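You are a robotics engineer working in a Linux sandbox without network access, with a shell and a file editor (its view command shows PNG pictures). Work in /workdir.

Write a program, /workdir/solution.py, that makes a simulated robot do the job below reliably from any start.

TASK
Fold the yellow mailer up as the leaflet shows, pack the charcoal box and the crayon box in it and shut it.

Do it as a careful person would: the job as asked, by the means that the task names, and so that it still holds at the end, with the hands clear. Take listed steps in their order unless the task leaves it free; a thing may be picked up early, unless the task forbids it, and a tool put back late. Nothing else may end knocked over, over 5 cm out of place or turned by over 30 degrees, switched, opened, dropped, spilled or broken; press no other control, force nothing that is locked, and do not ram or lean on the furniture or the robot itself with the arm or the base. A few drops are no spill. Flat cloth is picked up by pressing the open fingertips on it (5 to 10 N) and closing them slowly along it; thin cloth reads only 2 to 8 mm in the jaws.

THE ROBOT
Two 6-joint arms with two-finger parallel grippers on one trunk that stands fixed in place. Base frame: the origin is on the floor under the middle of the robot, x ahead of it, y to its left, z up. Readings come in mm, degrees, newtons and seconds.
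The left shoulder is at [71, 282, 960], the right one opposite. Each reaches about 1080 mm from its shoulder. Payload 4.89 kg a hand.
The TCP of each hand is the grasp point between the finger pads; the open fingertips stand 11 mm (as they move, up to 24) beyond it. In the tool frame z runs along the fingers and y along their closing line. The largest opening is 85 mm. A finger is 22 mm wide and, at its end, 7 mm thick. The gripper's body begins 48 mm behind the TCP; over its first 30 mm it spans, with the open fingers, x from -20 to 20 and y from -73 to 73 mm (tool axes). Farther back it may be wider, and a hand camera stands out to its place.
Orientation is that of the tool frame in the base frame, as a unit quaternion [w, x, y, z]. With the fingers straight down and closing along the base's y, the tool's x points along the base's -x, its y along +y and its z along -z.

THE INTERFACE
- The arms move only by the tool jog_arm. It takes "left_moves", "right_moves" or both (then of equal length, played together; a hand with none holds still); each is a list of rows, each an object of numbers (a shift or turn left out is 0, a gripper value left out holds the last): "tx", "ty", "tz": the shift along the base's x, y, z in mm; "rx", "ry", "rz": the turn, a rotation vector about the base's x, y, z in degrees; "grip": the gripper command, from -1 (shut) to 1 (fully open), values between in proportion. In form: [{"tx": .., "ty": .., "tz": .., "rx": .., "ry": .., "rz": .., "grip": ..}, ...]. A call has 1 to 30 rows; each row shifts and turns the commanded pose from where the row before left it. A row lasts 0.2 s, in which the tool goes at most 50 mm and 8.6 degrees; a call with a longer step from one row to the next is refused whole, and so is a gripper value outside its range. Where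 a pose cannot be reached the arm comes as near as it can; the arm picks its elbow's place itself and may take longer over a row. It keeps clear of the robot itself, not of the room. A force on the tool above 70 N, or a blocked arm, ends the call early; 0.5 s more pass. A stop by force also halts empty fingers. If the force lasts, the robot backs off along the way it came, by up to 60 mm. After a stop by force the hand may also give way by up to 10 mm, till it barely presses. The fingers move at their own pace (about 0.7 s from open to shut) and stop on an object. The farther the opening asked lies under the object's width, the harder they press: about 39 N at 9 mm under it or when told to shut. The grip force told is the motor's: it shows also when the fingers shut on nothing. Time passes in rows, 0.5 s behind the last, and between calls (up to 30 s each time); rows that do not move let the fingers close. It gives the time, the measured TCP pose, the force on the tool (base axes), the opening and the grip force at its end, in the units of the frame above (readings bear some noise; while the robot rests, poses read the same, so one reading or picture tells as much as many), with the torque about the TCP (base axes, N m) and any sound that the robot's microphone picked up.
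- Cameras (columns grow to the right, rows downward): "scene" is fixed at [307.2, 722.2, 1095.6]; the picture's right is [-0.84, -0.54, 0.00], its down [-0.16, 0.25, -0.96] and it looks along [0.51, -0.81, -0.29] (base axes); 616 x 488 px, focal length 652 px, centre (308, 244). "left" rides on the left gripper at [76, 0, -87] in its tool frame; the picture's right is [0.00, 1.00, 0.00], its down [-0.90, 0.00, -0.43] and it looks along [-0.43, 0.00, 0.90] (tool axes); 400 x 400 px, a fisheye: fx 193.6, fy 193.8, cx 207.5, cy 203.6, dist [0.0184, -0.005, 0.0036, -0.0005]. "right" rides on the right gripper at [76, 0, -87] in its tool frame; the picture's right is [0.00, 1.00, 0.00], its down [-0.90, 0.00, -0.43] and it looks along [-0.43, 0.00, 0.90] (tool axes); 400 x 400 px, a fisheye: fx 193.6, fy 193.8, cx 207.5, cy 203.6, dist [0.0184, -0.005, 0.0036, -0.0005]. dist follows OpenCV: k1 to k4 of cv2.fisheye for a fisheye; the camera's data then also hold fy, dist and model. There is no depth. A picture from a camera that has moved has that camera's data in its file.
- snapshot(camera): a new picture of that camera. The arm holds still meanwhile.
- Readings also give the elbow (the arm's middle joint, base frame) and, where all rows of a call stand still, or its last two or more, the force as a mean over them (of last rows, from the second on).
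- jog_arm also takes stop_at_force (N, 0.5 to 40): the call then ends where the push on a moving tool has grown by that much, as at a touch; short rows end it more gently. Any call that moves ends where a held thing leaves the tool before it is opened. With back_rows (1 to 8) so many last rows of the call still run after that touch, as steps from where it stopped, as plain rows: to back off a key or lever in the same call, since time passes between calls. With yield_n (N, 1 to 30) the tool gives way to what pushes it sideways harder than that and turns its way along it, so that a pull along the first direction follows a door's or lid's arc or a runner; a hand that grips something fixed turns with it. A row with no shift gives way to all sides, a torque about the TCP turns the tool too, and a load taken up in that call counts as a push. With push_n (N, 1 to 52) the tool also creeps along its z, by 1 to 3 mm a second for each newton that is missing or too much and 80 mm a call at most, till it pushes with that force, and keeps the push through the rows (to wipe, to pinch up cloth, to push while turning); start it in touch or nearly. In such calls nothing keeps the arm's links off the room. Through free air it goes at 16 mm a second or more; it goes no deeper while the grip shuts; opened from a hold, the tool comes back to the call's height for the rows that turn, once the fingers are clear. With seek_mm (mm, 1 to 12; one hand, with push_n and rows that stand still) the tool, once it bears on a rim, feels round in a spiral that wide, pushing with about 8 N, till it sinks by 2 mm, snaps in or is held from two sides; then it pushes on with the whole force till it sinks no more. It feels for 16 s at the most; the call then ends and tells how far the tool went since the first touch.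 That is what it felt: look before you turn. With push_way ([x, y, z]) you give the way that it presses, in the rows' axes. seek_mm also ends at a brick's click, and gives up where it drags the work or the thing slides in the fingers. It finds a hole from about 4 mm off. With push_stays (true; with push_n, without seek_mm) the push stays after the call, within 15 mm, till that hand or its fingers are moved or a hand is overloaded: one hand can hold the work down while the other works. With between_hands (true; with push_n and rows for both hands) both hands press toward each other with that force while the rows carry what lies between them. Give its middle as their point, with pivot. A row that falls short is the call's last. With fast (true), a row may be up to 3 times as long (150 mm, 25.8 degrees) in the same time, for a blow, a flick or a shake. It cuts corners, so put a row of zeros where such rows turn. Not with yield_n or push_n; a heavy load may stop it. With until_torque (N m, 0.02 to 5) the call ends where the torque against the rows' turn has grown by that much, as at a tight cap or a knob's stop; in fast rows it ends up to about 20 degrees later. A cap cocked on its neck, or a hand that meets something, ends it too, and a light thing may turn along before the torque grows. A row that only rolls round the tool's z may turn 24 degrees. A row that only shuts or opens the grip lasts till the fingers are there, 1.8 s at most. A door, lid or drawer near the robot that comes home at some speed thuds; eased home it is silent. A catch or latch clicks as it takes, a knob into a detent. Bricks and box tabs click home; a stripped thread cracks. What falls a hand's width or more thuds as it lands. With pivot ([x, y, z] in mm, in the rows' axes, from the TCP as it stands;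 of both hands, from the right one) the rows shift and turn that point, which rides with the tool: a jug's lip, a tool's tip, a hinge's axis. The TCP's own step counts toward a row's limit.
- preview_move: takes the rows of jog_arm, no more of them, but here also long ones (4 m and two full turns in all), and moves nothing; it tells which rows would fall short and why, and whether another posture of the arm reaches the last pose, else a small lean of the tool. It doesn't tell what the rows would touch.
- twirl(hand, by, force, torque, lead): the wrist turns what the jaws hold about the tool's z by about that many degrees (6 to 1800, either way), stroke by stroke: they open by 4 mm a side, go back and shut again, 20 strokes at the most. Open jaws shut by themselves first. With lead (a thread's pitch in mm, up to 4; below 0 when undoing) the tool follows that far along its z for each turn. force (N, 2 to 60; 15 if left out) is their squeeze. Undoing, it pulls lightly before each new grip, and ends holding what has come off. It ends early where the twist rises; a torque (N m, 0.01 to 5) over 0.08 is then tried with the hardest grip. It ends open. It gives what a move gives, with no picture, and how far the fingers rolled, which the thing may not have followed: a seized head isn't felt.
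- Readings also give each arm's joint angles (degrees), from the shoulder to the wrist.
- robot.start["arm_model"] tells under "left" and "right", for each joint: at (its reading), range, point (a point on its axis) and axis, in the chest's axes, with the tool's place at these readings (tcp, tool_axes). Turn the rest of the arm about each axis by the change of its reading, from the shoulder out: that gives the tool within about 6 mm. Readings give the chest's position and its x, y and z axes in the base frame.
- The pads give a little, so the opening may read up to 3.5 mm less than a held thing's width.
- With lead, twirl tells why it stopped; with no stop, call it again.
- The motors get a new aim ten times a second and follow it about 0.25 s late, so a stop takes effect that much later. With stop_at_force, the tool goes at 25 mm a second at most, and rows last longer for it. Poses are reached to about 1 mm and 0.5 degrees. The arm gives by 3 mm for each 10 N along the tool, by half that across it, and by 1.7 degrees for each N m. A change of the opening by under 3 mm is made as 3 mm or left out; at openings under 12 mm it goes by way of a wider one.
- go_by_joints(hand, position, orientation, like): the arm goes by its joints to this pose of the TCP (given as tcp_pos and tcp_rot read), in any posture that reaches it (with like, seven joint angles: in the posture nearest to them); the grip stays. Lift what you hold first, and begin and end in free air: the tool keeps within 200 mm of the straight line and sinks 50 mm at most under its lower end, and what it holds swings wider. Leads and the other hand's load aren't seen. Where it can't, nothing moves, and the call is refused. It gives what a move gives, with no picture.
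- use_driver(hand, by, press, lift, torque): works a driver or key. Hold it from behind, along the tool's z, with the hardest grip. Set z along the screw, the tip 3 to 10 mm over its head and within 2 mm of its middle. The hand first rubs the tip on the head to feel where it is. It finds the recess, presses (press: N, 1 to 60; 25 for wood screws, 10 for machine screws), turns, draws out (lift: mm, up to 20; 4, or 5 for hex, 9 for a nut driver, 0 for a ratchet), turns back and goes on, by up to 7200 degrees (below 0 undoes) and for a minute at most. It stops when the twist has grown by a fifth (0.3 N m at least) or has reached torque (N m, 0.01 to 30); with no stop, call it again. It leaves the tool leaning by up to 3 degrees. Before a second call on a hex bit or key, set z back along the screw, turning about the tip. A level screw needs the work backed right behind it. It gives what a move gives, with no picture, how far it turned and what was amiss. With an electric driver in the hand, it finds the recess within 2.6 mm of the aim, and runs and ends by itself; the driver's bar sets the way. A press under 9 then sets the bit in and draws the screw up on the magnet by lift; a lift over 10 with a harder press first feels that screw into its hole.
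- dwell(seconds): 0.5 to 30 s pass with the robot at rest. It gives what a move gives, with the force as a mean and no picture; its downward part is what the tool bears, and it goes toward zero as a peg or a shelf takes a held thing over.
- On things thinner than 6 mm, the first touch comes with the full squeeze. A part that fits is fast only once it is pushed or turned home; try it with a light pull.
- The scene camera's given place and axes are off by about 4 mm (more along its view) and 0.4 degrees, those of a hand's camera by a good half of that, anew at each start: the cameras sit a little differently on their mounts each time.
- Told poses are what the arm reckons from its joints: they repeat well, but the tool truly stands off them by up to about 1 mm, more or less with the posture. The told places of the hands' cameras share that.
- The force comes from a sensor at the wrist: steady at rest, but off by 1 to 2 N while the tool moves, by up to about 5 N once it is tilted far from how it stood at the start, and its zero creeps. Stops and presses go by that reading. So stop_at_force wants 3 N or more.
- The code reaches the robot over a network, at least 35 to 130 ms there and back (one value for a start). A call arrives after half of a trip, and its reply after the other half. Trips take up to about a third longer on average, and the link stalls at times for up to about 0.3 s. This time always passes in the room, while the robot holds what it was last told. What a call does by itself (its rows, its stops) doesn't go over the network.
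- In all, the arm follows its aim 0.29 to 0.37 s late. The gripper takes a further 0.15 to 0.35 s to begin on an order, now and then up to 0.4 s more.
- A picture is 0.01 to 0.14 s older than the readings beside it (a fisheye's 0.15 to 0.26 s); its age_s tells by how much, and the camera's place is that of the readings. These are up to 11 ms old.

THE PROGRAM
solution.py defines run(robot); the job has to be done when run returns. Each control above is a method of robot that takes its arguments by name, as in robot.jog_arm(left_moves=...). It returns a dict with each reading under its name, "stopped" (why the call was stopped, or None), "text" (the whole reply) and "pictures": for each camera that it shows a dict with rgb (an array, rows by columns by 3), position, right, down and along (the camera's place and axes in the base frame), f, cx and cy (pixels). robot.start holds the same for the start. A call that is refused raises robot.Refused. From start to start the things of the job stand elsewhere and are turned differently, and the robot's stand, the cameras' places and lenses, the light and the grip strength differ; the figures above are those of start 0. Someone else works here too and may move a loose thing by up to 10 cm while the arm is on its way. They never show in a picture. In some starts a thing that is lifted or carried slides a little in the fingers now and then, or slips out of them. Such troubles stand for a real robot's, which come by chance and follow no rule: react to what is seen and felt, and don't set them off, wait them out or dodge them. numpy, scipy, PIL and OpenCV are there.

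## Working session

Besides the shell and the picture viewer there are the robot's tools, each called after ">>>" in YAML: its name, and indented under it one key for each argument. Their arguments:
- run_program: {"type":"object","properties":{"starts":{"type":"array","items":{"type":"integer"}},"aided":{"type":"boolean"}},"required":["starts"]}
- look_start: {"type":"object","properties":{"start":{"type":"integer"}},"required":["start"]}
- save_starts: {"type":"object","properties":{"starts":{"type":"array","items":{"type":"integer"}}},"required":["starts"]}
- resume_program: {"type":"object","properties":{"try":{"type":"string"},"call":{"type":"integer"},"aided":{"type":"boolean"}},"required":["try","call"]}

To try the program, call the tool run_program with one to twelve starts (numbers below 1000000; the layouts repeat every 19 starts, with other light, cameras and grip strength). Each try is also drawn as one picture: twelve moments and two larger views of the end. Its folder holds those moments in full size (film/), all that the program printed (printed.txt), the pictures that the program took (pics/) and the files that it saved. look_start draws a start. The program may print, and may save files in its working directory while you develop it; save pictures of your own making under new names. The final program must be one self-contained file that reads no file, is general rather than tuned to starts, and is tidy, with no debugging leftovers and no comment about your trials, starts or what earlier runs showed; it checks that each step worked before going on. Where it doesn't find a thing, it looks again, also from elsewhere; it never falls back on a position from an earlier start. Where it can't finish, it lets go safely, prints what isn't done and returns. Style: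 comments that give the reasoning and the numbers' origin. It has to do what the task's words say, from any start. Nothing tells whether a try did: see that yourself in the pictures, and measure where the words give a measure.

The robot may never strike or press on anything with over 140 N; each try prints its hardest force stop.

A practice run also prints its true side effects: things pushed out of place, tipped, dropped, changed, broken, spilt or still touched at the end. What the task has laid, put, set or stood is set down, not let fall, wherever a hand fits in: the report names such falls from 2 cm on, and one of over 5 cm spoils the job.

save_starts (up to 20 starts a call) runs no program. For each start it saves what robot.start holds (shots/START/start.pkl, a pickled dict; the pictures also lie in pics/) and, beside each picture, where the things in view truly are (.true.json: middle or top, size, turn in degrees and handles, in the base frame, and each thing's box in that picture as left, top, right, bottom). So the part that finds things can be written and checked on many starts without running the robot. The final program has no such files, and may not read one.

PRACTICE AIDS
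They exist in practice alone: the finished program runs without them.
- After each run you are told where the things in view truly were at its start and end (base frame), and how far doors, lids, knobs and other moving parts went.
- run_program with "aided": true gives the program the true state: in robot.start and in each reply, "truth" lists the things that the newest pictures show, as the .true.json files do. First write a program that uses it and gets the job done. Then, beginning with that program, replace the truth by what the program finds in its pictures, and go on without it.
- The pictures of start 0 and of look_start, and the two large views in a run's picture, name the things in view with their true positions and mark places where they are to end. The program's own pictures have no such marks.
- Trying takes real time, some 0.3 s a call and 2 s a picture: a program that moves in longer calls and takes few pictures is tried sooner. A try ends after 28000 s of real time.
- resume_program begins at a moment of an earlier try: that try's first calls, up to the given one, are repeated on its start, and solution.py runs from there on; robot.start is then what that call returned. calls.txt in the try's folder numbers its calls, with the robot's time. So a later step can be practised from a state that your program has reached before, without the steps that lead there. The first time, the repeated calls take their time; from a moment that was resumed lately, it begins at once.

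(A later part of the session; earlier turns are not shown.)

View /workdir/v/m.png

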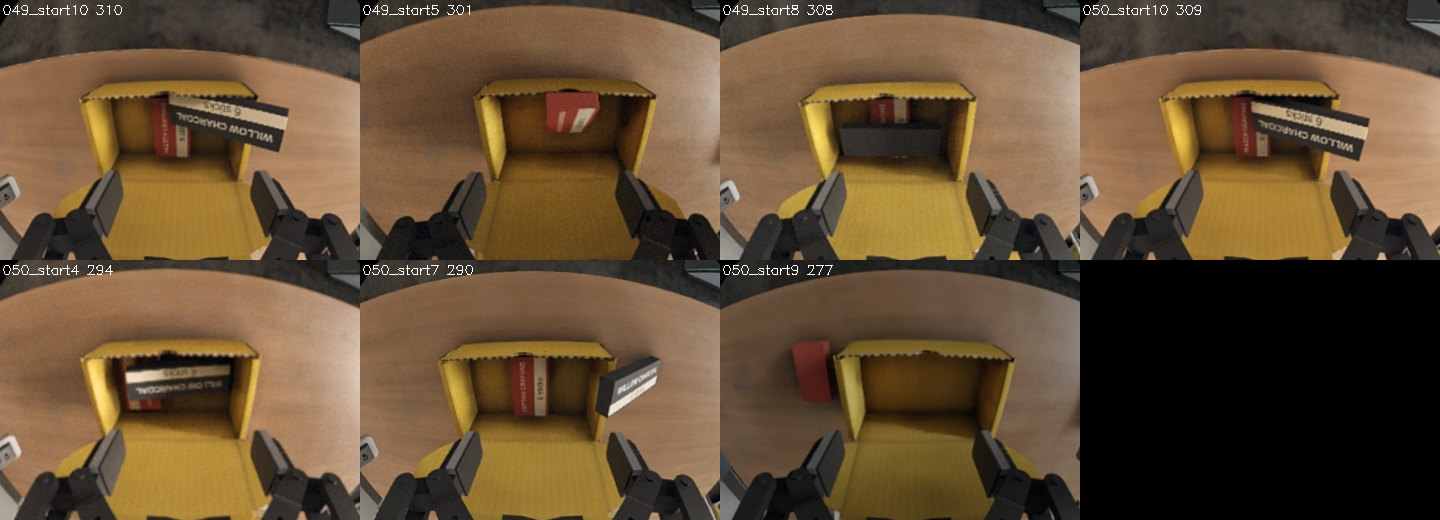

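```bash
cd /workdir && ls && wc -l src/*.py && cat src/d_job.py
```

```text
__pycache__
dev
mk.py
mk.sh
pics
runs
shots
solution.py
src
src_final_051.py.bak
src_v1
src_v2
src_v3
start0
v
  117 src/a_base.py
  322 src/b_see.py
  159 src/c_arms.py
  795 src/d_job.py
 1393 total


# ---------------------------------------------------------------- the job

# The blank is folded square before the robot, the lid away from it. There the base lies on the table,
# the flat lid ends short of the leaflet, and both hands reach all of it.
BENCH = Frame(645, 0, -90)


def pad_pose(point, out, camera, lean, width=85):
    """The edge of the outer pad's tip on a point, the hand leaning outward and closing along out."""
    R = tool_axes(-out * sin(lean) - Z * cos(lean), camera)
    return place(point, R, width, (0, np.sign(R[:, 1] @ out) * width / 2, 0))


def scoop_pose(crease, out, camera, r, a, width=85, lean=45):
    """The outer pad's tip against a flap's underside, r from its crease, when it stands at a degrees."""
    across, up = r * ray(a) + CARD / 2 * ray(a - 90)
    return pad_pose(crease + out * across + Z * (CARD / 2 + up), out, camera, lean, width)


def against(point, normal, R, gap=0):
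    """The shut fingertips (22 by 13 mm) laid against the card whose middle passes through a point."""
    return place(point + normal * (CARD / 2 + gap + 11 * abs(normal @ R[:, 0]) + 6.5 * abs(normal @ R[:, 1])), R, 0)


def backed(pose, by, up=0):
    """A pose drawn back along the fingers, and raised."""
    return pose[0] - pose[1][:, 2] * by + Z * up, pose[1], pose[2]


def about(pose, point, axis, degrees):
    R = rot(axis, degrees)
    return point + R @ (pose[0] - point), R @ pose[1], pose[2]


def side_point(outer, top, inner, r, off=CARD / 2):
    """(u, h) of a point on a side flap's underside, r along the inner wall, with its creases at these angles."""
    way = outer + top + inner
    return (90.8, 1.5) + 61 * ray(outer) + 6.7 * ray(outer + top) + r * ray(way) + off * ray(way - 90)


def lid_point(lid, r, flap=0, beyond=0, off=0):
    """(v, h) of a point r along the lid and beyond that along the tuck flap, off the card's middle."""
    return (53.5, 62.5) + r * ray(90 + lid) + beyond * ray(90 + lid + flap) + off * ray(lid + flap)


def side_creases(s):
    return [f'{HAND[s]} {part}' for part in ('outer wall', 'wall top', 'inner wall')]


class Job:
    """One hand holds the mailer down while the other folds. A crease springs back by almost half of
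    its fold, less if it is held for some seconds, so each is folded far past where it is to stay."""

    def __init__(self, robot):
        self.arms = Arms(robot)
        self.state = {}            # the mailer's place, its creases' angles and the cameras' true mounts
        self.boxes = {}            # name -> where it was last seen
        self.hand_for = {}         # name -> the hand on that box's side
        self.pinching = None       # the hand that holds the upright lid

    @property
    def M(self):
        return frame_of(self.state)

    def angle(self, crease):
        return self.state.get(crease, 0)

    def mounts(self):
        return {key: value for key, value in self.state.items() if isinstance(key, tuple)}

    # -------- looking

    def view_from(self, s, pose):
        self.arms.travel(s, pose, rest=2)
        self.arms.adopt(s)
        return self.arms.view(s)

    def survey(self, x=700, y=230):
        """Both cameras high over the table, tipped forward so that the fingers hide little of it."""
        for s in HAND:
            self.arms.travel(s, (np.array([x, -s * y, TABLE + 280]), rot(Y, -10) @ DOWN, 85), rest=2)
        return [self.arms.view(s) for s in HAND]

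    def find(self, thing, state, views=None):
        """Search the whole table for the flat blank or a box, from up to three places."""
        for x, y in ((700, 230), (620, 380), (780, 170)):
            found = locate(views or self.survey(x, y), thing, {**state, **self.mounts()})
            if found:
                return found
            views = None
        raise Failed(f'the {thing} is not to be seen')

    def find_all(self):
        views = self.survey()
        self.state = self.find('mailer', {}, views)
        self.boxes = {name: self.find(name, {'h': 0}, views) for name in BOXES}
        self.hand_for = dict(zip(sorted(BOXES, key=lambda name: self.boxes[name]['y']), (RIGHT, LEFT)))

    def calibrate(self):
        """The cameras sit about 2 mm and 0.2 degrees off their told places. The flat blank, seen from
        several sides and heights, shows by how much. Tells whether it fitted all the pictures."""
        M, views = self.M, []
        for s in HAND:
            for u, v, h, fingers, camera in ((30, 60, 130, (-s * .15, 0, -1), (s, -.2, 0)),
                                             (20, 90, 50, (0, 0, -1), (0, -1, 0)),
                                             (90, 60, 130, (0, 0, -1), (-s, -.3, 0))):
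                views.append(self.view_from(s, place(M.at(s * u, v, h), M.tool(fingers, camera), 85)))
            views.append(self.view_from(s, self.perch(s)))
        spread = {(s, i): 2.5 if i < 3 else .3 for s in HAND for i in range(6)}
        state, share = fit(views, 'mailer', self.state, {'x': 10, 'y': 10, 'yaw': 3, **spread})
        if share > .7:
            self.state = state
        return share > .7

    def perch(self, s):
        """Where a hand waits: beside the mailer, clear of the upright lid and the other hand."""
        return place(self.M.at(s * 175, -15, 135), self.M.tool((-s * .4, .1, -.9), (0, -1, 0)), 85)

    def look(self, hands, creases=(), guesses=((),)):
        """Measure the mailer anew. Each guess gives angles at which the creases just worked may
        stand now, the hoped-for ones first. Gives those creases' angles."""
        guesses = [dict(zip(creases, guess)) for guess in guesses]
        for _ in range(3):
            M, views = self.M, []
            for s in hands:        # from the side for the front and back, from the front for the sides
                aside = place(M.at(s * 235, -5, 125), M.tool((-s * .4, .08, -.9), (-s, -.15, 0)), 85)
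                views += [self.view_from(s, aside), self.view_from(s, self.perch(s))]
            state, share = measure(views, self.state, guesses)
            if share > .6:
                self.state = state
                return [state[crease] for crease in creases]
            # It has been moved or pushed away. Find it from high above, then look again from near by.
            self.let_go()
            self.state, hands = relocate(self.survey(), self.state, guesses), HAND
        raise Failed('the mailer does not look as it should')

    # -------- holding and letting go

    def hold(self, s, point, R, width, spot, force, *approach):
        self.arms.travel(s, *approach, place(point + Z * 4, R, width, spot))
        self.arms.bear_down(s, force)

    def withdraw(self, s):
        """Let go of the mailer and rise out of its walls, along the fingers and then away to the side."""
        arms = self.arms
        if s in arms.pressing:
            arms.let_up(s)
        if s == self.pinching or arms.holds(s):
            arms.grip(s, min(85, arms.width(s) + 30))
        if s == self.pinching:
            arms.move(s, backed(arms.aim[s], 60))
            self.pinching = None
        with suppress(Blocked):    # behind the lid, that may be beyond the arm's reach
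            arms.move(s, backed(arms.aim[s], 40, 50))
        arms.shift(s, np.array([-15, -s * 90, 30]))

    def leave(self, s):
        self.withdraw(s)
        self.arms.travel(s, self.perch(s))

    def let_go(self):
        """Free both hands, whatever they were doing. A box is first set down where it came from."""
        arms = self.arms
        for name, s in self.hand_for.items():
            if s == arms.carrying:
                with suppress(Setback):
                    arms.shift(s, Z * 25)
                    self.put_aside(name)
        arms.carrying = None
        for s in HAND:
            if arms.aim[s][0][2] < TABLE + 260:
                with suppress(Setback):
                    self.withdraw(s)

    def work_with(self, s):
        """Have the other hand press the base down within the walls, leaning away from this one."""
        if s in self.arms.pressing:
            self.leave(s)
            self.look([s])
        if -s not in self.arms.pressing:
            M = self.M
            R = M.tool((s * sin(15), sin(4), -1), (-s, 0, 0))
            way_in = [place(M.at(-s * u, v, h), R, 0) for u, v, h in ((130, -35, 170), (50, -10, 110), (40, -2, 70))]
            self.hold(-s, M.at(-s * 28, -2, CARD), R, 0, (10, 0, 0), 25, *way_in)

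    # -------- the boxes

    def draw_clear(self, name):
        """The upright hand reaches 840 mm from its shoulder, and needs 75 mm beside the mailer's walls.
        A box that lies elsewhere is slid toward its siding, under the shut fingertips."""
        arms, s, box = self.arms, self.hand_for[name], self.boxes[name]
        spot = frame_of(box).origin
        room = max(abs(self.M.local(spot)[:2]) - (92, 55)) if self.angle('back wall') else np.inf
        if room < 20:
            raise Failed(f"the {name} has fallen across the mailer's walls")
        if room < 75 or np.hypot(spot[0] - 71, spot[1] + s * 282) > 840:
            way = unit(self.siding(name) - spot)
            path = [place(spot + way * by + Z * (BOXES[name][2] + 8), tool_axes(-Z - way * .6, -X), 0)
                    for by in np.maximum(range(-60, 101, 10), 0)]
            arms.travel(s, backed(path[0], 130), path[0])
            arms.push_along(s, path, -Z, 8)
            arms.move(s, backed(arms.aim[s], 60, 80))
            box['x'], box['y'], _ = spot + way * 100

    def pick(self, name, along=0):
        """Take a box across its width, so far along from its middle, and lift it just off the table."""
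        arms, s, width = self.arms, self.hand_for[name], BOXES[name][1]

        def over(h, opening):
            return place(np.array([box['x'], box['y'], TABLE + h]) + R[:, 0] * along, R, opening)
        # It may be moved while the hand is on its way, so it is measured from just above, if need be from higher up.
        for height in (50, 50, 70, 90, 110):
            self.draw_clear(name)
            box = self.boxes[name]
            R = rot(Z, wrap(box['yaw'], 180)) @ DOWN
            arms.travel(s, over(130, 85))
            seen = locate([self.view_from(s, over(height, 85))], name, {**box, **self.mounts()})
            off = np.hypot(seen['x'] - box['x'], seen['y'] - box['y']) if seen else np.inf
            if off > 120:          # so far out, this picture shows too little
                arms.shift(s, Z * 150)
                self.boxes[name] = self.find(name, box)
                continue
            self.boxes[name], turn = seen, wrap(seen['yaw'] - box['yaw'], 180)
            if off + abs(turn) < 20:
                break
        else:
            raise Failed(f'the {name} is not where it is seen from above')
        box, R = seen, rot(Z, turn) @ R
        arms.move(s, over(26, width + 26), speed=15)
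        if arms.move(s, over(5, width + 26), speed=5, touch=8):
            raise Blocked(f'the fingers came down on the {name}')
        # 4 mm under its width the carton is held with 10 to 20 N, which does it no harm.
        arms.move(s, over(5, width + 6), over(5, width - 4), rest=4)
        arms.carrying = s
        arms.move(s, over(22, width - 4), speed=5, rest=2)     # should it slip, it falls just clear of the fingertips

    def set_down(self, s, spread):
        """Lower what is carried till it bears on something, and open the fingers by spread."""
        arms = self.arms
        arms.shift(s, -Z * 14, speed=2.5, touch=4)
        arms.carrying = None
        arms.grip(s, arms.aim[s][2] + spread, rest=4)

    def siding(self, name):
        """A box's place outside the circle that the blank sweeps (235 mm) and the hands' room round it."""
        s = self.hand_for[name]
        return np.array([690, -s * max(380, -s * self.M.at(0, 45, 0)[1] + 305), TABLE])

    def put_aside(self, name):
        """Bring the carried box to its siding, as low as it is, so that a slip would do no harm."""
        arms, s = self.arms, self.hand_for[name]
        p, _, width = arms.aim[s]
        spot = self.siding(name)
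        low = place(spot + Z * 14, DOWN, width)
        arms.travel(s, (np.append(low[0][:2], p[2]), DOWN, width), low, speed=25, rest=1)
        self.set_down(s, 26)
        self.boxes[name].update(x=spot[0], y=spot[1], yaw=0)
        arms.shift(s, Z * 120)

    def park(self, name):
        self.pick(name)
        self.put_aside(name)

    def parked(self, name):
        box = self.boxes[name] = self.find(name, self.boxes[name], [self.arms.view(self.hand_for[name])])
        return np.linalg.norm(frame_of(box).origin - self.siding(name)) < 30

    # -------- bringing the blank before the robot

    def drag(self, goal):
        """Slide the flat blank toward a goal under the shut fingertips of both hands."""
        arms, start = self.arms, self.M
        turn = wrap(goal.yaw - start.yaw)

        def on_the_way(f):
            middle = start.at(0, 45, 0) * (1 - f) + goal.at(0, 45, 0) * f
            return Frame(*(middle - rot(Z, start.yaw + turn * f) @ (0, 45, 0))[:2], start.yaw + turn * f)
        # Two spots well inside the card, within reach, and side by side far enough for both hands.
        card = np.zeros((600, 600), np.uint8)
        for _, _, _, outline in PANELS.values():
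            cv2.fillPoly(card, [np.round(outline[:, :2] + 300).astype(np.int32)], 1)
        inside = cv2.distanceTransform(cv2.dilate(card, np.ones((3, 3), np.uint8)), cv2.DIST_L2, 5)[::10, ::10] >= 25
        spots = np.array([(u * 10 - 300, v * 10 - 300, CARD) for v, u in np.argwhere(inside)])
        track = np.stack([F.origin + spots @ F.R.T for F in map(on_the_way, (0, .5, 1))])
        reachable = (track[..., 0].min(0) > 600) & (track[..., 0].max(0) < 830)
        if not reachable.any():
            raise Failed('the blank is out of reach')
        spots, x, y = spots[reachable], track[:, reachable, 0], track[:, reachable, 1]
        score = (np.minimum((y[:, :, None] - y[:, None]).min(0), 260) - .15 * abs(x[1, :, None] - x[1])
                 - .1 * abs(y[1, :, None] + y[1] - 2 * on_the_way(.5).at(0, 45, 0)[1]))
        spot = dict(zip((LEFT, RIGHT), spots[list(np.unravel_index(score.argmax(), score.shape))]))

        def both(*stations):
            return {s: [place(on_the_way(f).at(*spot[s]) + Z * up, rot(Z, turn * (f - .5)) @ DOWN, 0)
                        for f, up in stations] for s in HAND}
        arms.go(both((0, 90), (0, 6)))
        arms.go(both((0, -5)), speed=5, rest=2)        # about 10 N a hand
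        arms.go(both(*((f, -5) for f in np.linspace(.1, 1, 10))), speed=12, rest=1)
        arms.go(both((1, 5), (1, 90)))

    def on_bench(self):
        return abs(wrap(BENCH.yaw - self.M.yaw)) < 3 and np.linalg.norm(BENCH.origin - self.M.origin) < 10
< truncated lines 327-547 >
...=45, width=0):
            R = M.tool((-s * sin(lean), sin(5), -cos(lean)), (0, -1, 0))
            return place(M.at(s * point[0], 0, point[1]), R, width, (0, -np.sign(R[:, 1] @ M.U) * s * width / 2, 0))

        def astride(top, inner, r, lean=45):           # the other pad's tip lies on the outer wall
            point = side_point(89.5, top, inner, r)
            return inner_pad(point, lean, (92.8 - point[0]) / cos(lean))
        if top + inner < 65:
            arms.travel(s, inner_pad((245, 90)), inner_pad((235, 14)))
            arms.move(s, inner_pad((200, 15)), *(inner_pad(side_point(a, 12, 4, r, 7))
                                                 for a, r in ((30, 28), (52, 22), (74, 16))), speed=9)
            # Of the two creases at the wall's top, the one that gives first grows softer and takes the whole
            # bend. That should be the outer one, so the pad pushes close to them.
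            for station in ((22, 10, 13), (45, 12, 10), (70, 14, 9), (95, 18, 9, 43)):
                arms.move(s, astride(*station), speed=5, turn=4)
            arms.move(s, astride(120, 22, 9, 38), speed=5, turn=4, rest=8)
        else:                      # once curled, the flap fits between the open jaws
            behind = partial(scoop_pose, M.at(s * 90.8, 0, 0), s * M.U, -M.V, 44)
            arms.travel(s, backed(behind(outer - 15), 60, 60), backed(behind(outer - 15), 30))
            arms.move(s, *map(behind, np.linspace(outer - 15, 89, 6)), speed=8)
            arms.move(s, astride(60, 60, 22, 35), speed=6, turn=4, rest=4)
        arms.move(s, astride(100, 46, 22, 25), astride(97, 54, 38, 12), astride(92, 62, 52, 0), speed=6, turn=4, rest=2)

    def roll_side(self, s):
        """Roll a side wall in, squeeze its three layers (9.6 mm) together and drive its two tabs home."""
        self.work_with(s)
        arms, M = self.arms, self.M

        def clamp(width, h, v=22):     # tilted along the wall, so that at h = 23 the palm meets the wall's top
            return place(M.at(s * (92.3 - max(width, 9.6) / 2), v, h), M.tool((0, 1, -1), (0, -1, 0)), width)

        def press():                   # in steps of 10 N, short of the robot's stop; a light grip lets the layers slide
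            for h in range(26, -15, -5):
                if arms.clicks < 2 and arms.force(s)[2] < 48:
                    arms.move(s, clamp(7, h), rest=3)
            arms.move(s, (*arms.pose(s)[:2], 7), speed=8, rest=2)
            return arms.clicks >= 2
        if self.angle(side_creases(s)[0]) > 80:        # it stands already, on its tabs
            arms.travel(s, clamp(27, 130, 0), clamp(27, 85, 0))
        else:
            arms.clicks = 0
            self.curl_in(s)
        arms.move(s, clamp(27, 24), speed=6, turn=4, rest=1)
        # The tabs drag on the base, so the hand eases up while the jaws close.
        for width, h in (23, 25), (19, 27), (15, 29), (10, 31), (5, 33), (0, 35), (0, 37):
            arms.move(s, clamp(width, h), rest=3)
            if arms.width(s) < 10:
                break
        # With the jaws any wider, the inner wall has caught on something and is not to be forced.
        if arms.width(s) < 14 and not press():
            # Ears that are tipped up jam under the wall's top. Once the other hand has pushed their
            # walls upright, the clamp keeps them down.
            self.leave(-s)
            for e in END:
                self.nudge(-s, e)
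            arms.travel(-s, self.perch(-s))
            press()
        arms.grip(s, 30, rest=4)
        p, R, _ = clamp(30, 85, 0)
        arms.move(s, (p, R, 30), (p + M.way(s * 45, -10, 30), R, 30))

    def side_is_rolled(self, s):
        """Each tab clicks as it locks. A wall whose tabs have missed their slots may stand on them for
        a while, or springs out to about 50 degrees."""
        locked, home = self.arms.clicks >= 2, (89.6, 82, 97)
        if locked:                 # the wall's top has pressed the ears down, and with them these walls upright
            self.state.update({f'{end} wall': 88 for end in END.values()})
        stands = self.look([s], side_creases(s), (home, (50, 40, 72), (45, 5, 25)))[0] > 80
        if stands:
            self.state.update(zip(side_creases(s), home))
        return stands and locked

    # -------- packing

    def berth(self, name):
        """The crayon box goes crosswise on the base, the charcoal box lengthwise on top of it. So the
        hand (146 mm wide when open) fits in, and the boxes leave room for the wings and the tuck flap."""
        v, turn, floor = (4, 90, CARD) if name == 'crayon box' else (-13, 0, CARD + 17)
        x, y, _ = self.M.at(0, v, 0)
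        return {'x': x, 'y': y, 'yaw': self.M.yaw + turn, 'h': floor}

    def pack(self, name):
        arms, s, width = self.arms, self.hand_for[name], BOXES[name][1]
        for hand in list(arms.pressing):
            self.leave(hand)
            self.look(HAND)
        M, berth = self.M, self.berth(name)
        # The crayon box is held off its middle, which keeps the hand away from the upright lid.
        R, along = (M.tool(-Z, (0, -1, 0)), 10) if name == 'crayon box' else (M.tool(-Z, (s, 0, 0)), 0)
        v = M.local(frame_of(berth).origin)[1] - along

        def hand(u, v, h, opening=width - 4):
            return place(M.at(s * u, v, h), R, opening)
        self.pick(name, along)
        lane = v - 11              # the hand passes the lid's wings, and the box is within the front wall
        arms.travel(s, hand(230, lane, 22), hand(185, lane, 84), hand(0, lane, 84), hand(0, v, 84), speed=25)
        if arms.move(s, hand(0, v, berth['h'] + 14), speed=5, rest=1, touch=8):
            raise Blocked(f'the {name} does not go in')
        self.set_down(s, 11)
        self.boxes[name] = berth
        arms.move(s, hand(0, v, 70, width + 7), hand(0, -35, 95, width + 7), hand(180, -35, 130, width + 7), speed=15)

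    def packed(self, name):
        """From above, a box's print fills a seventh of the opening or more, though all light is yellowish
        there. One that was not set down in its berth may also lie across the walls' tops."""
        self.look(HAND)
        M, s = self.M, self.hand_for[name]
        view = self.view_from(s, place(M.at(s * 20, -25, 150), M.tool((0, .1, -1), (0, -1, 0)), 85))
        self.arms.travel(s, self.perch(s))
        rim = view.project(M.at(0, 0, 64) + ring(mirrored([(85, -60), (85, 54)], 0)) @ M.R.T, self.state)
        alike = (view.looks[name] > .25) & view.free
        within, across = alike[view.covered({'opening': rim}) > 0].mean(), sample(alike, rim[None]).mean()
        if within > .07 and (self.boxes[name]['h'] > 0 or across < .04):
            return True
        self.boxes[name] = self.find(name, {'h': 0})
        return False

    # -------- the lid

    def pinch_lid(self, s):
        """Hold the upright lid from above, across the tuck flap's crease (167 mm up). The palm
        stays just clear of the flap's edge (222 mm)."""
        if self.pinching == s:
            return

        def hand(u, v, h, width):
            return place(self.M.at(s * u, v, h), self.M.tool(-Z, (s, 0, 0)), width)
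        self.arms.travel(s, hand(190, -15, 245, 70), hand(20, 55, 245, 70), hand(20, 55, 168, 70))
        self.pinching = s
        self.arms.move(s, hand(20, 55, 162, 35), hand(20, 55, 154, 15), hand(20, 55, 154, 0), speed=5, rest=4)
        if self.arms.width(s) < 1.5:
            raise Slipped('the lid is not between the pads')

    def wing(self, s):
        """The wings must stand a little inward, or they would land on the side walls."""
        M = self.M

        def finger(a, r=35, gap=0):
            return against(M.at(s * (79.8 + r * cos(a)), 55 - r * sin(a), 117), M.way(s * sin(a), cos(a), 0),
                           self.sweeper(s, a, (-5, 0, 18)), gap)
        if self.pinching == s:
            self.leave(s)
        self.pinch_lid(-s)
        self.arms.move(s, place(M.at(s * 230, 20, 190), self.perch(s)[1], 0))
        self.sweep(s, finger, 170, 110)

    def wing_is_in(self, s):
        return self.look([s], [f'{HAND[s]} lid wing'], ([95], [5]))[0] > 80

    def hold_rim(self):
        """Press the right wall's top with both fingertips, leaning outward so that the lid passes by."""
        M = self.M
        R = M.tool((-sin(23), 0, -cos(23)), (1, 0, 0))
        self.hold(RIGHT, M.at(84.5, -4, 66), R, 64, (-11, 0, 0), 22,
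                  place(M.at(170, -4, 150), R, 64), place(M.at(110, -4, 90), R, 64))

    def at_lid(self, point, pitch, width, spot=(0, 0, 0)):
        """The left hand at a point (v, h), its fingers pitched from straight down toward the back."""
        return place(self.M.at(-12, *point), rot(self.M.U, pitch) @ self.M.tool(-Z, (LEFT, 0, 0)), width, spot)

    def bend_flap(self):
        """Fold the tuck flap to 104 degrees only: its spring against the front wall is what keeps the lid shut.
        The lid is leaned back meanwhile, since a hand pitched beyond 80 degrees brings its wrist onto the table."""
        arms, lid, flap = self.arms, 0, 0

        def on_flap(lid, flap, r=18, width=0):
            return self.at_lid(lid_point(lid, 104.7, flap, r), lid + flap, width)
        if not self.pinching:      # after a miss the lid hangs half open; the lower pad lifts it by the flap's edge
            flap = self.angle('tuck flap')
            lid = min(self.angle('lid'), 60 - flap)
            lift = [self.at_lid(lid_point(a, 104.7, flap, 55.3), lid + flap, 60, (0, -off, -22))
                    for a, off in zip(np.linspace(self.angle('lid'), lid, 6), (10, 26, 28, 28, 28, 28))]
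            arms.travel(LEFT, backed(lift[0], 80, 70), backed(lift[0], 60))
            self.pinching = LEFT
            arms.move(LEFT, *lift, on_flap(lid, flap, 25, 16), speed=8, rest=2)
        arms.grip(LEFT, 16, rest=2)
        arms.move(LEFT, on_flap(lid, flap, width=16), on_flap(lid, flap), speed=12, rest=4)
        if arms.width(LEFT) < 1.5:
            raise Slipped('the tuck flap is not between the pads')
        arms.move(LEFT, *(on_flap(*angles) for angles in np.linspace((lid, flap), (-30, 104), 20)), speed=10, turn=5, rest=5)
        arms.move(LEFT, *(on_flap(*angles) for angles in np.linspace((-30, 104), (8, 57), 8)), speed=10, turn=5, rest=1)
        arms.grip(LEFT, 24)
        arms.move(LEFT, on_flap(3, 57, 80, 24), speed=15)
        self.pinching = None

    def shut_lid(self):
        """One pad pushes the lid over. The other bends the tuck flap to 118 degrees, so that its edge
        passes inside the front wall; then the lid is pressed home."""
        arms = self.arms

        def on_lid(lid, r, pitch, width, off=1.5):
            return self.at_lid(lid_point(lid, r, off=off), pitch, width, (0, width / 2, 0))

        def astride(lid, flap, r):
            span = lid_point(lid, 74.7, off=1.5) - lid_point(lid, 104.7, flap, r, 1.5)
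            return on_lid(lid, 74.7, np.degrees(np.arctan2(span[1], span[0])), np.hypot(*span))
        self.hold_rim()
        if self.angle('lid') < 70:                     # beyond that, the flap is in the box already
            self.bend_flap()
            arms.move(LEFT, on_lid(0, 190, 0, 85, 10), on_lid(-18, 150, -22, 85), on_lid(-18, 92, -22, 85), speed=25)
            arms.move(LEFT, *(on_lid(lid, r, -22, 85) for lid, r in ((0, 90), (20, 85), (30, 82), (40, 80), (48, 77))), speed=8)
            for flap, r in ((50, 44), (65, 40), (80, 36), (95, 32), (105, 30), (118, 29)):
                arms.move(LEFT, astride(48, flap, r), speed=6, turn=4, rest=2)
                if arms.width(LEFT) > arms.aim[LEFT][2] + 8:
                    raise Blocked("the tuck flap's edge is caught on the pad")
            arms.move(LEFT, *(astride(lid, 118, 29) for lid in (54, 60, 66)), speed=5, rest=2)
            width = arms.aim[LEFT][2]
            arms.move(LEFT, on_lid(66, 74.7, 15, width), on_lid(67, 74.7, 0, width), speed=6, turn=4)
        else:
            arms.travel(LEFT, backed(on_lid(60, 80, -8, 30), 60), on_lid(60, 80, -8, 30))
        arms.move(LEFT, *(on_lid(lid, 80, -8, 30) for lid in (75, 83, 88, 92, 95)), speed=5, rest=5)
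        arms.move(LEFT, on_lid(80, 80, -8, 30), speed=5)
        arms.shift(LEFT, self.M.way(-60, 0, 80))
        self.leave(RIGHT)

    def lid_is_shut(self):
        """A lid whose flap has missed the box springs half open. One that is just ajar shows only
        from low down, as a wedge over the far wall."""
        if self.look(HAND, ('lid', 'tuck flap'), ((91, 88), (50, 60), (55, 0), (0, 52), (0, 0)))[0] < 70:
            return False
        view = self.view_from(LEFT, place(self.M.at(-150, -15, 30), self.M.tool((.7, .1, -.7), (0, -1, 0)), 0))
        self.arms.travel(LEFT, self.perch(LEFT))
        shut, ajar = (view.overlap('mailer', {**self.state, 'lid': lid}) for lid in (90, 82))
        return shut > ajar

    # -------- the whole

    def steps(self):
        """In the leaflet's order: what is to be done, the way to do it, and the check that it is."""
        def step(words, act, check, *which):
            return words, partial(act, *which), partial(check, *which)
        steps = [step(f'put the {name} aside', self.park, self.parked, name) for name in BOXES]
        steps += [step('lay the blank square', self.square_up, self.squared),
                  step('fold up the back wall', self.back_wall, self.back_wall_stands),
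                  step('fold up the front wall', self.front_wall, self.front_wall_stands)]
        steps += [step(f'fold in the {HAND[s]} ears', self.ears, self.ears_are_in, s) for s in (RIGHT, LEFT)]
        for s in (LEFT, RIGHT):
            steps += [step(f'raise the {HAND[s]} side', self.raise_side, self.side_is_raised, s),
                      step(f'roll in the {HAND[s]} wall', self.roll_side, self.side_is_rolled, s)]
        steps += [step(f'pack the {name}', self.pack, self.packed, name) for name in BOXES]
        steps += [step(f'fold in the {HAND[s]} wing', self.wing, self.wing_is_in, s) for s in (LEFT, RIGHT)]
        return steps + [step('shut the lid', self.shut_lid, self.lid_is_shut)]

    def insist(self, words, act, check):
        """Do a step till its check passes, four times at most."""
        for _ in range(4):
            try:
                act()
            except Setback as setback:
                print(f'While trying to {words}: {setback}')
                self.let_go()
            try:
                if check():
                    return
            except Setback:
                self.let_go()
        raise Failed(f'could not {words}')


def run(robot):
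    job = Job(robot)
    todo = job.steps()
    try:
        job.find_all()
        while todo:
            job.insist(*todo[0])
            del todo[0]
        print('The mailer is folded, packed and shut.')
    except Failed as failure:
        job.let_go()
        print(f'Stopped, as {failure}. Not done:', ', '.join(words for words, _, _ in todo))
```

```bash
cd /workdir && cat src/a_base.py src/c_arms.py
```

```text
"""Fold up the yellow mailer, pack the crayon box and the charcoal box in it, and shut it.

The boxes are put aside and the flat blank is slid square before the robot. Then, as the leaflet shows:
back and front walls up, ears in, side walls rolled over them till their tabs lock, boxes in, the lid's
wings in, and the lid down with its flap tucked behind the front wall. After each step a model of the
card is fitted to the hand cameras' pictures, which tells whether the step worked and where the card lies.
Lengths are in mm, angles in degrees and forces in N.
"""
from contextlib import suppress
from functools import partial

import cv2
import numpy as np
from scipy.spatial.transform import Rotation

TABLE = 740.0                      # height of the table top in the base frame
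X, Y, Z = np.eye(3)
LEFT, RIGHT = -1, 1                # a side of the mailer, and the hand that works on it
FRONT, BACK = -1, 1
HAND = {LEFT: 'left', RIGHT: 'right'}
END = {FRONT: 'front', BACK: 'back'}


class Failed(Exception):
    """The job can't go on."""


class Setback(Failed):
    """Something went wrong that another try may mend."""


class Slipped(Setback):
    """What the fingers were to hold has left them."""


class Blocked(Setback):
    """A hand ran into something, or could not get where it was sent."""


# ---------------------------------------------------------------- geometry

def sin(degrees):
    return np.sin(np.radians(degrees))


def cos(degrees):
    return np.cos(np.radians(degrees))


def ray(degrees):
    return np.array([cos(degrees), sin(degrees)])


def wrap(degrees, period=360):
    return (degrees + period / 2) % period - period / 2


def unit(v):
    return np.asarray(v, float) / np.linalg.norm(v)


def rot(axis, degrees):
    x, y, z = unit(axis)
    k = np.array([[0, -z, y], [z, 0, -x], [-y, x, 0]])
    return np.eye(3) + sin(degrees) * k + (1 - cos(degrees)) * k @ k


def turn_of(R):
    """The rotation vector of R, in degrees."""
    return np.degrees(Rotation.from_matrix(R).as_rotvec())


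def turned(vector):
    """The rotation matrix of a rotation vector in degrees."""
    return Rotation.from_rotvec(np.radians(vector)).as_matrix()


class Frame:
    """Axes of a thing on the table. For the mailer: u along its length to the right,
    v from the front wall toward the lid, h up from the table; the origin under the base's middle."""

    def __init__(self, x, y, yaw):
        self.origin, self.yaw, self.R = np.array([x, y, TABLE]), yaw, rot(Z, yaw)
        self.U, self.V = self.R[:, 0], self.R[:, 1]

    def way(self, u, v, h):
        return self.R @ np.array([u, v, h], float)

    def at(self, u, v, h):
        return self.origin + self.way(u, v, h)

    def local(self, point):
        return (point - self.origin) @ self.R

    def tool(self, fingers, camera):
        """Tool axes with the fingers along one way and the camera toward another."""
        return tool_axes(self.way(*fingers), self.way(*camera))


def tool_axes(fingers, camera):
    z = unit(fingers)
    x = unit(camera - z * (camera @ z))
    return np.stack([x, np.cross(z, x), z], 1)


DOWN = tool_axes(-Z, -X)


def tip_reach(width):
    """How far the fingertips stand beyond the TCP: they swing on 57 mm links, 11 open, 24 shut."""
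    return np.sqrt(57 ** 2 - (width / 2 - 5) ** 2) - 32.4


def place(point, R, width, spot=(0, 0, 0)):
    """The pose (TCP, axes, opening) that puts a spot of the hand on a point.
    The spot is given in tool axes from the middle between the fingertips."""
    return point - R @ (np.array(spot, float) + [0, 0, tip_reach(width)]), R, width


# ---------------------------------------------------------------- moving

def blend(a, b, f):
    return a[0] + (b[0] - a[0]) * f, turned(turn_of(b[1] @ a[1].T) * f) @ a[1], a[2] + (b[2] - a[2]) * f


def swing(a, b):
    """Poses from a to b that never roll the camera through the far side, where the last joint ends."""
    def lean_and_roll(R):
        axis = np.cross(-Z, R[:, 2])
        lean = axis / max(np.linalg.norm(axis), 1e-9) * np.degrees(np.arctan2(np.linalg.norm(axis), -R[2, 2]))
        return np.append(lean, turn_of(turned(-lean) @ R @ DOWN.T)[2])
    first, last = lean_and_roll(a[1]), lean_and_roll(b[1])
    poses = []
    for f in np.linspace(0, 1, int(np.linalg.norm(last - first) / 7.5) + 2)[1:]:
        k = first + (last - first) * f
        poses.append((a[0] + (b[0] - a[0]) * f, turned(k[:3]) @ rot(Z, k[3]) @ DOWN, a[2] + (b[2] - a[2]) * f))
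    return poses


class Arms:
    """Takes the hands through poses (TCP, tool axes, opening) and keeps track of what they were told."""

    STIFFNESS = 2.4                # N per mm that a hand is sent into something fixed

    def __init__(self, robot):
        self.robot, self.reading = robot, robot.start
        self.aim = {s: self.pose(s) for s in HAND}
        self.pressing = {}         # hand -> the force with which it holds the mailer down
        self.carrying = None       # the hand that has a box
        self.clicks = 0

    def pose(self, s):
        r, hand = self.reading, HAND[s]
        R = Rotation.from_quat(np.roll(r[hand + '_tcp_rot'], -1)).as_matrix()
        return np.array(r[hand + '_tcp_pos'], float), R, min(85, r[hand + '_width'])

    def force(self, s):
        return np.array(self.reading[HAND[s] + '_ft_force'], float)

    def width(self, s):
        return self.reading[HAND[s] + '_width']

    def holds(self, s):
        """Whether the fingers squeeze something; their force shows also when they are shut on nothing."""
        return self.width(s) > 1.5 and self.reading[HAND[s] + '_finger_force'] > 1.5

    def adopt(self, *hands):
        """Take the measured poses as the commanded ones."""
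        for s in hands:
            self.aim[s] = (*self.pose(s)[:2], self.aim[s][2])

    def jog(self, steps, **options):
        """One call of jog_arm; each step holds a pose for every hand that moves. Tells why it stopped."""
        rows = {HAND[s] + '_moves': [] for s in steps[0]}
        for step in steps:
            for s, (p, R, width) in step.items():
                change = np.round([*(p - self.aim[s][0]), *turn_of(R @ self.aim[s][1].T)], 4)
                row = dict(zip(('tx', 'ty', 'tz', 'rx', 'ry', 'rz'), map(float, change)))
                if abs(width - self.aim[s][2]) > 1e-6:
                    row['grip'] = float(np.clip(width / 42.5 - 1, -1, 1))
                rows[HAND[s] + '_moves'].append(row)
                self.aim[s] = p, R, width
        try:
            self.reading = self.robot.jog_arm(**rows, **options)
        except self.robot.Refused as refusal:
            self.aim = {s: self.pose(s) for s in HAND}
            raise Blocked(refusal) from None
        self.clicks += str(self.reading.get('heard')).count('click')
        return self.reading['stopped']

    def go(self, paths, speed=40, turn=8, rest=0, touch=None):
        """Take each hand along its path (all of one length), at most speed mm and turn degrees a row,
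        then stand still for rest rows. With touch (N), end at such a push and tell whether one came."""
        here, steps = {s: self.aim[s] for s in paths}, []
        for poses in zip(*paths.values()):
            there = dict(zip(paths, poses))
            rows = max(max(np.linalg.norm(there[s][0] - here[s][0]) / speed, abs(there[s][2] - here[s][2]) / 20,
                           np.linalg.norm(turn_of(there[s][1] @ here[s][1].T)) / turn, 1) for s in paths)
            for f in np.linspace(0, 1, int(np.ceil(rows - 1e-6)) + 1)[1:]:
                steps.append({s: blend(here[s], there[s], f) for s in paths})
            here = there
        steps += [here] * rest
        while steps:
            part, steps = steps[:30], steps[30:]
            stopped = self.jog(part, **({'stop_at_force': touch} if touch else {}))
            if not stopped:
                self.keep_up(paths)
                continue
            self.adopt(*HAND)
            if 'left the tool' not in stopped:
                if touch:
                    return True
                raise Blocked(stopped)
            if self.carrying in paths and not self.holds(self.carrying):
                self.carrying = None
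                raise Slipped(stopped)
            # Card that slides between the pads also counts as a held thing leaving them. Go on from there.
            for s, force in self.pressing.items():
                if self.force(s)[2] < force / 2:
                    self.bear_down(s, force)
            done = np.argmin([sum(np.linalg.norm(step[s][0] - self.aim[s][0]) for s in paths) for step in part])
            left = part[done + 1:] + steps or [here]
            return self.go({s: [step[s] for step in left] for s in paths}, 48, 8.4, touch=touch)
        if self.carrying in paths and not self.holds(self.carrying):
            self.carrying = None
            raise Slipped('the fingers are empty')
        return False

    def keep_up(self, hands):
        """A hand may lag behind its aim by what its load explains. Beyond that it has fallen short."""
        for s in hands:
            load = np.linalg.norm(self.force(s))
            short = np.linalg.norm(self.pose(s)[0] - self.aim[s][0]) - load / 2
            if short > 25:
                self.adopt(*hands)
                raise Blocked(f'the {HAND[s]} hand fell {short:.0f} mm short')
            if short > 2.5 and load < 8:
                self.adopt(s)

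    def move(self, s, *path, **how):
        return self.go({s: path}, **how)

    def travel(self, s, first, *path, **how):
        """Like move, where the first pose may be turned far from the present one."""
        return self.move(s, *swing(self.aim[s], first), *path, **how)

    def shift(self, s, by, **how):
        p, R, width = self.aim[s]
        return self.move(s, (p + by, R, width), **how)

    def grip(self, s, width, rest=3):
        self.move(s, (*self.aim[s][:2], width), rest=rest)

    def wait(self, seconds):
        self.reading = self.robot.dwell(seconds=seconds)

    def push_along(self, s, path, way, force):
        """One row for each pose of the path, while the hand keeps up a push along way."""
        self.jog([{s: pose} for pose in path], push_n=float(force), push_way=list(map(float, way)))
        self.adopt(s)

    def bear_down(self, s, force):
        """Press straight down from just above the work, and keep it up while the other hand works."""
        self.jog([{s: self.aim[s]}] * 10, push_n=force, push_way=[0, 0, -1], push_stays=True)
        self.adopt(s)
        self.pressing[s] = force

    def let_up(self, s):
        """End a press. Its aim lies up to 15 mm under the hand."""
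        self.pressing.pop(s, None)
        self.jog([{s: (self.aim[s][0] + Z * up, *self.aim[s][1:])} for up in (8, 16, 26, 26)])
        self.adopt(s)

    def view(self, s):
        shot = self.robot.snapshot(camera=HAND[s])['pictures'][HAND[s]]
        return View(shot, s, {hand: self.pose(hand) for hand in HAND})
```

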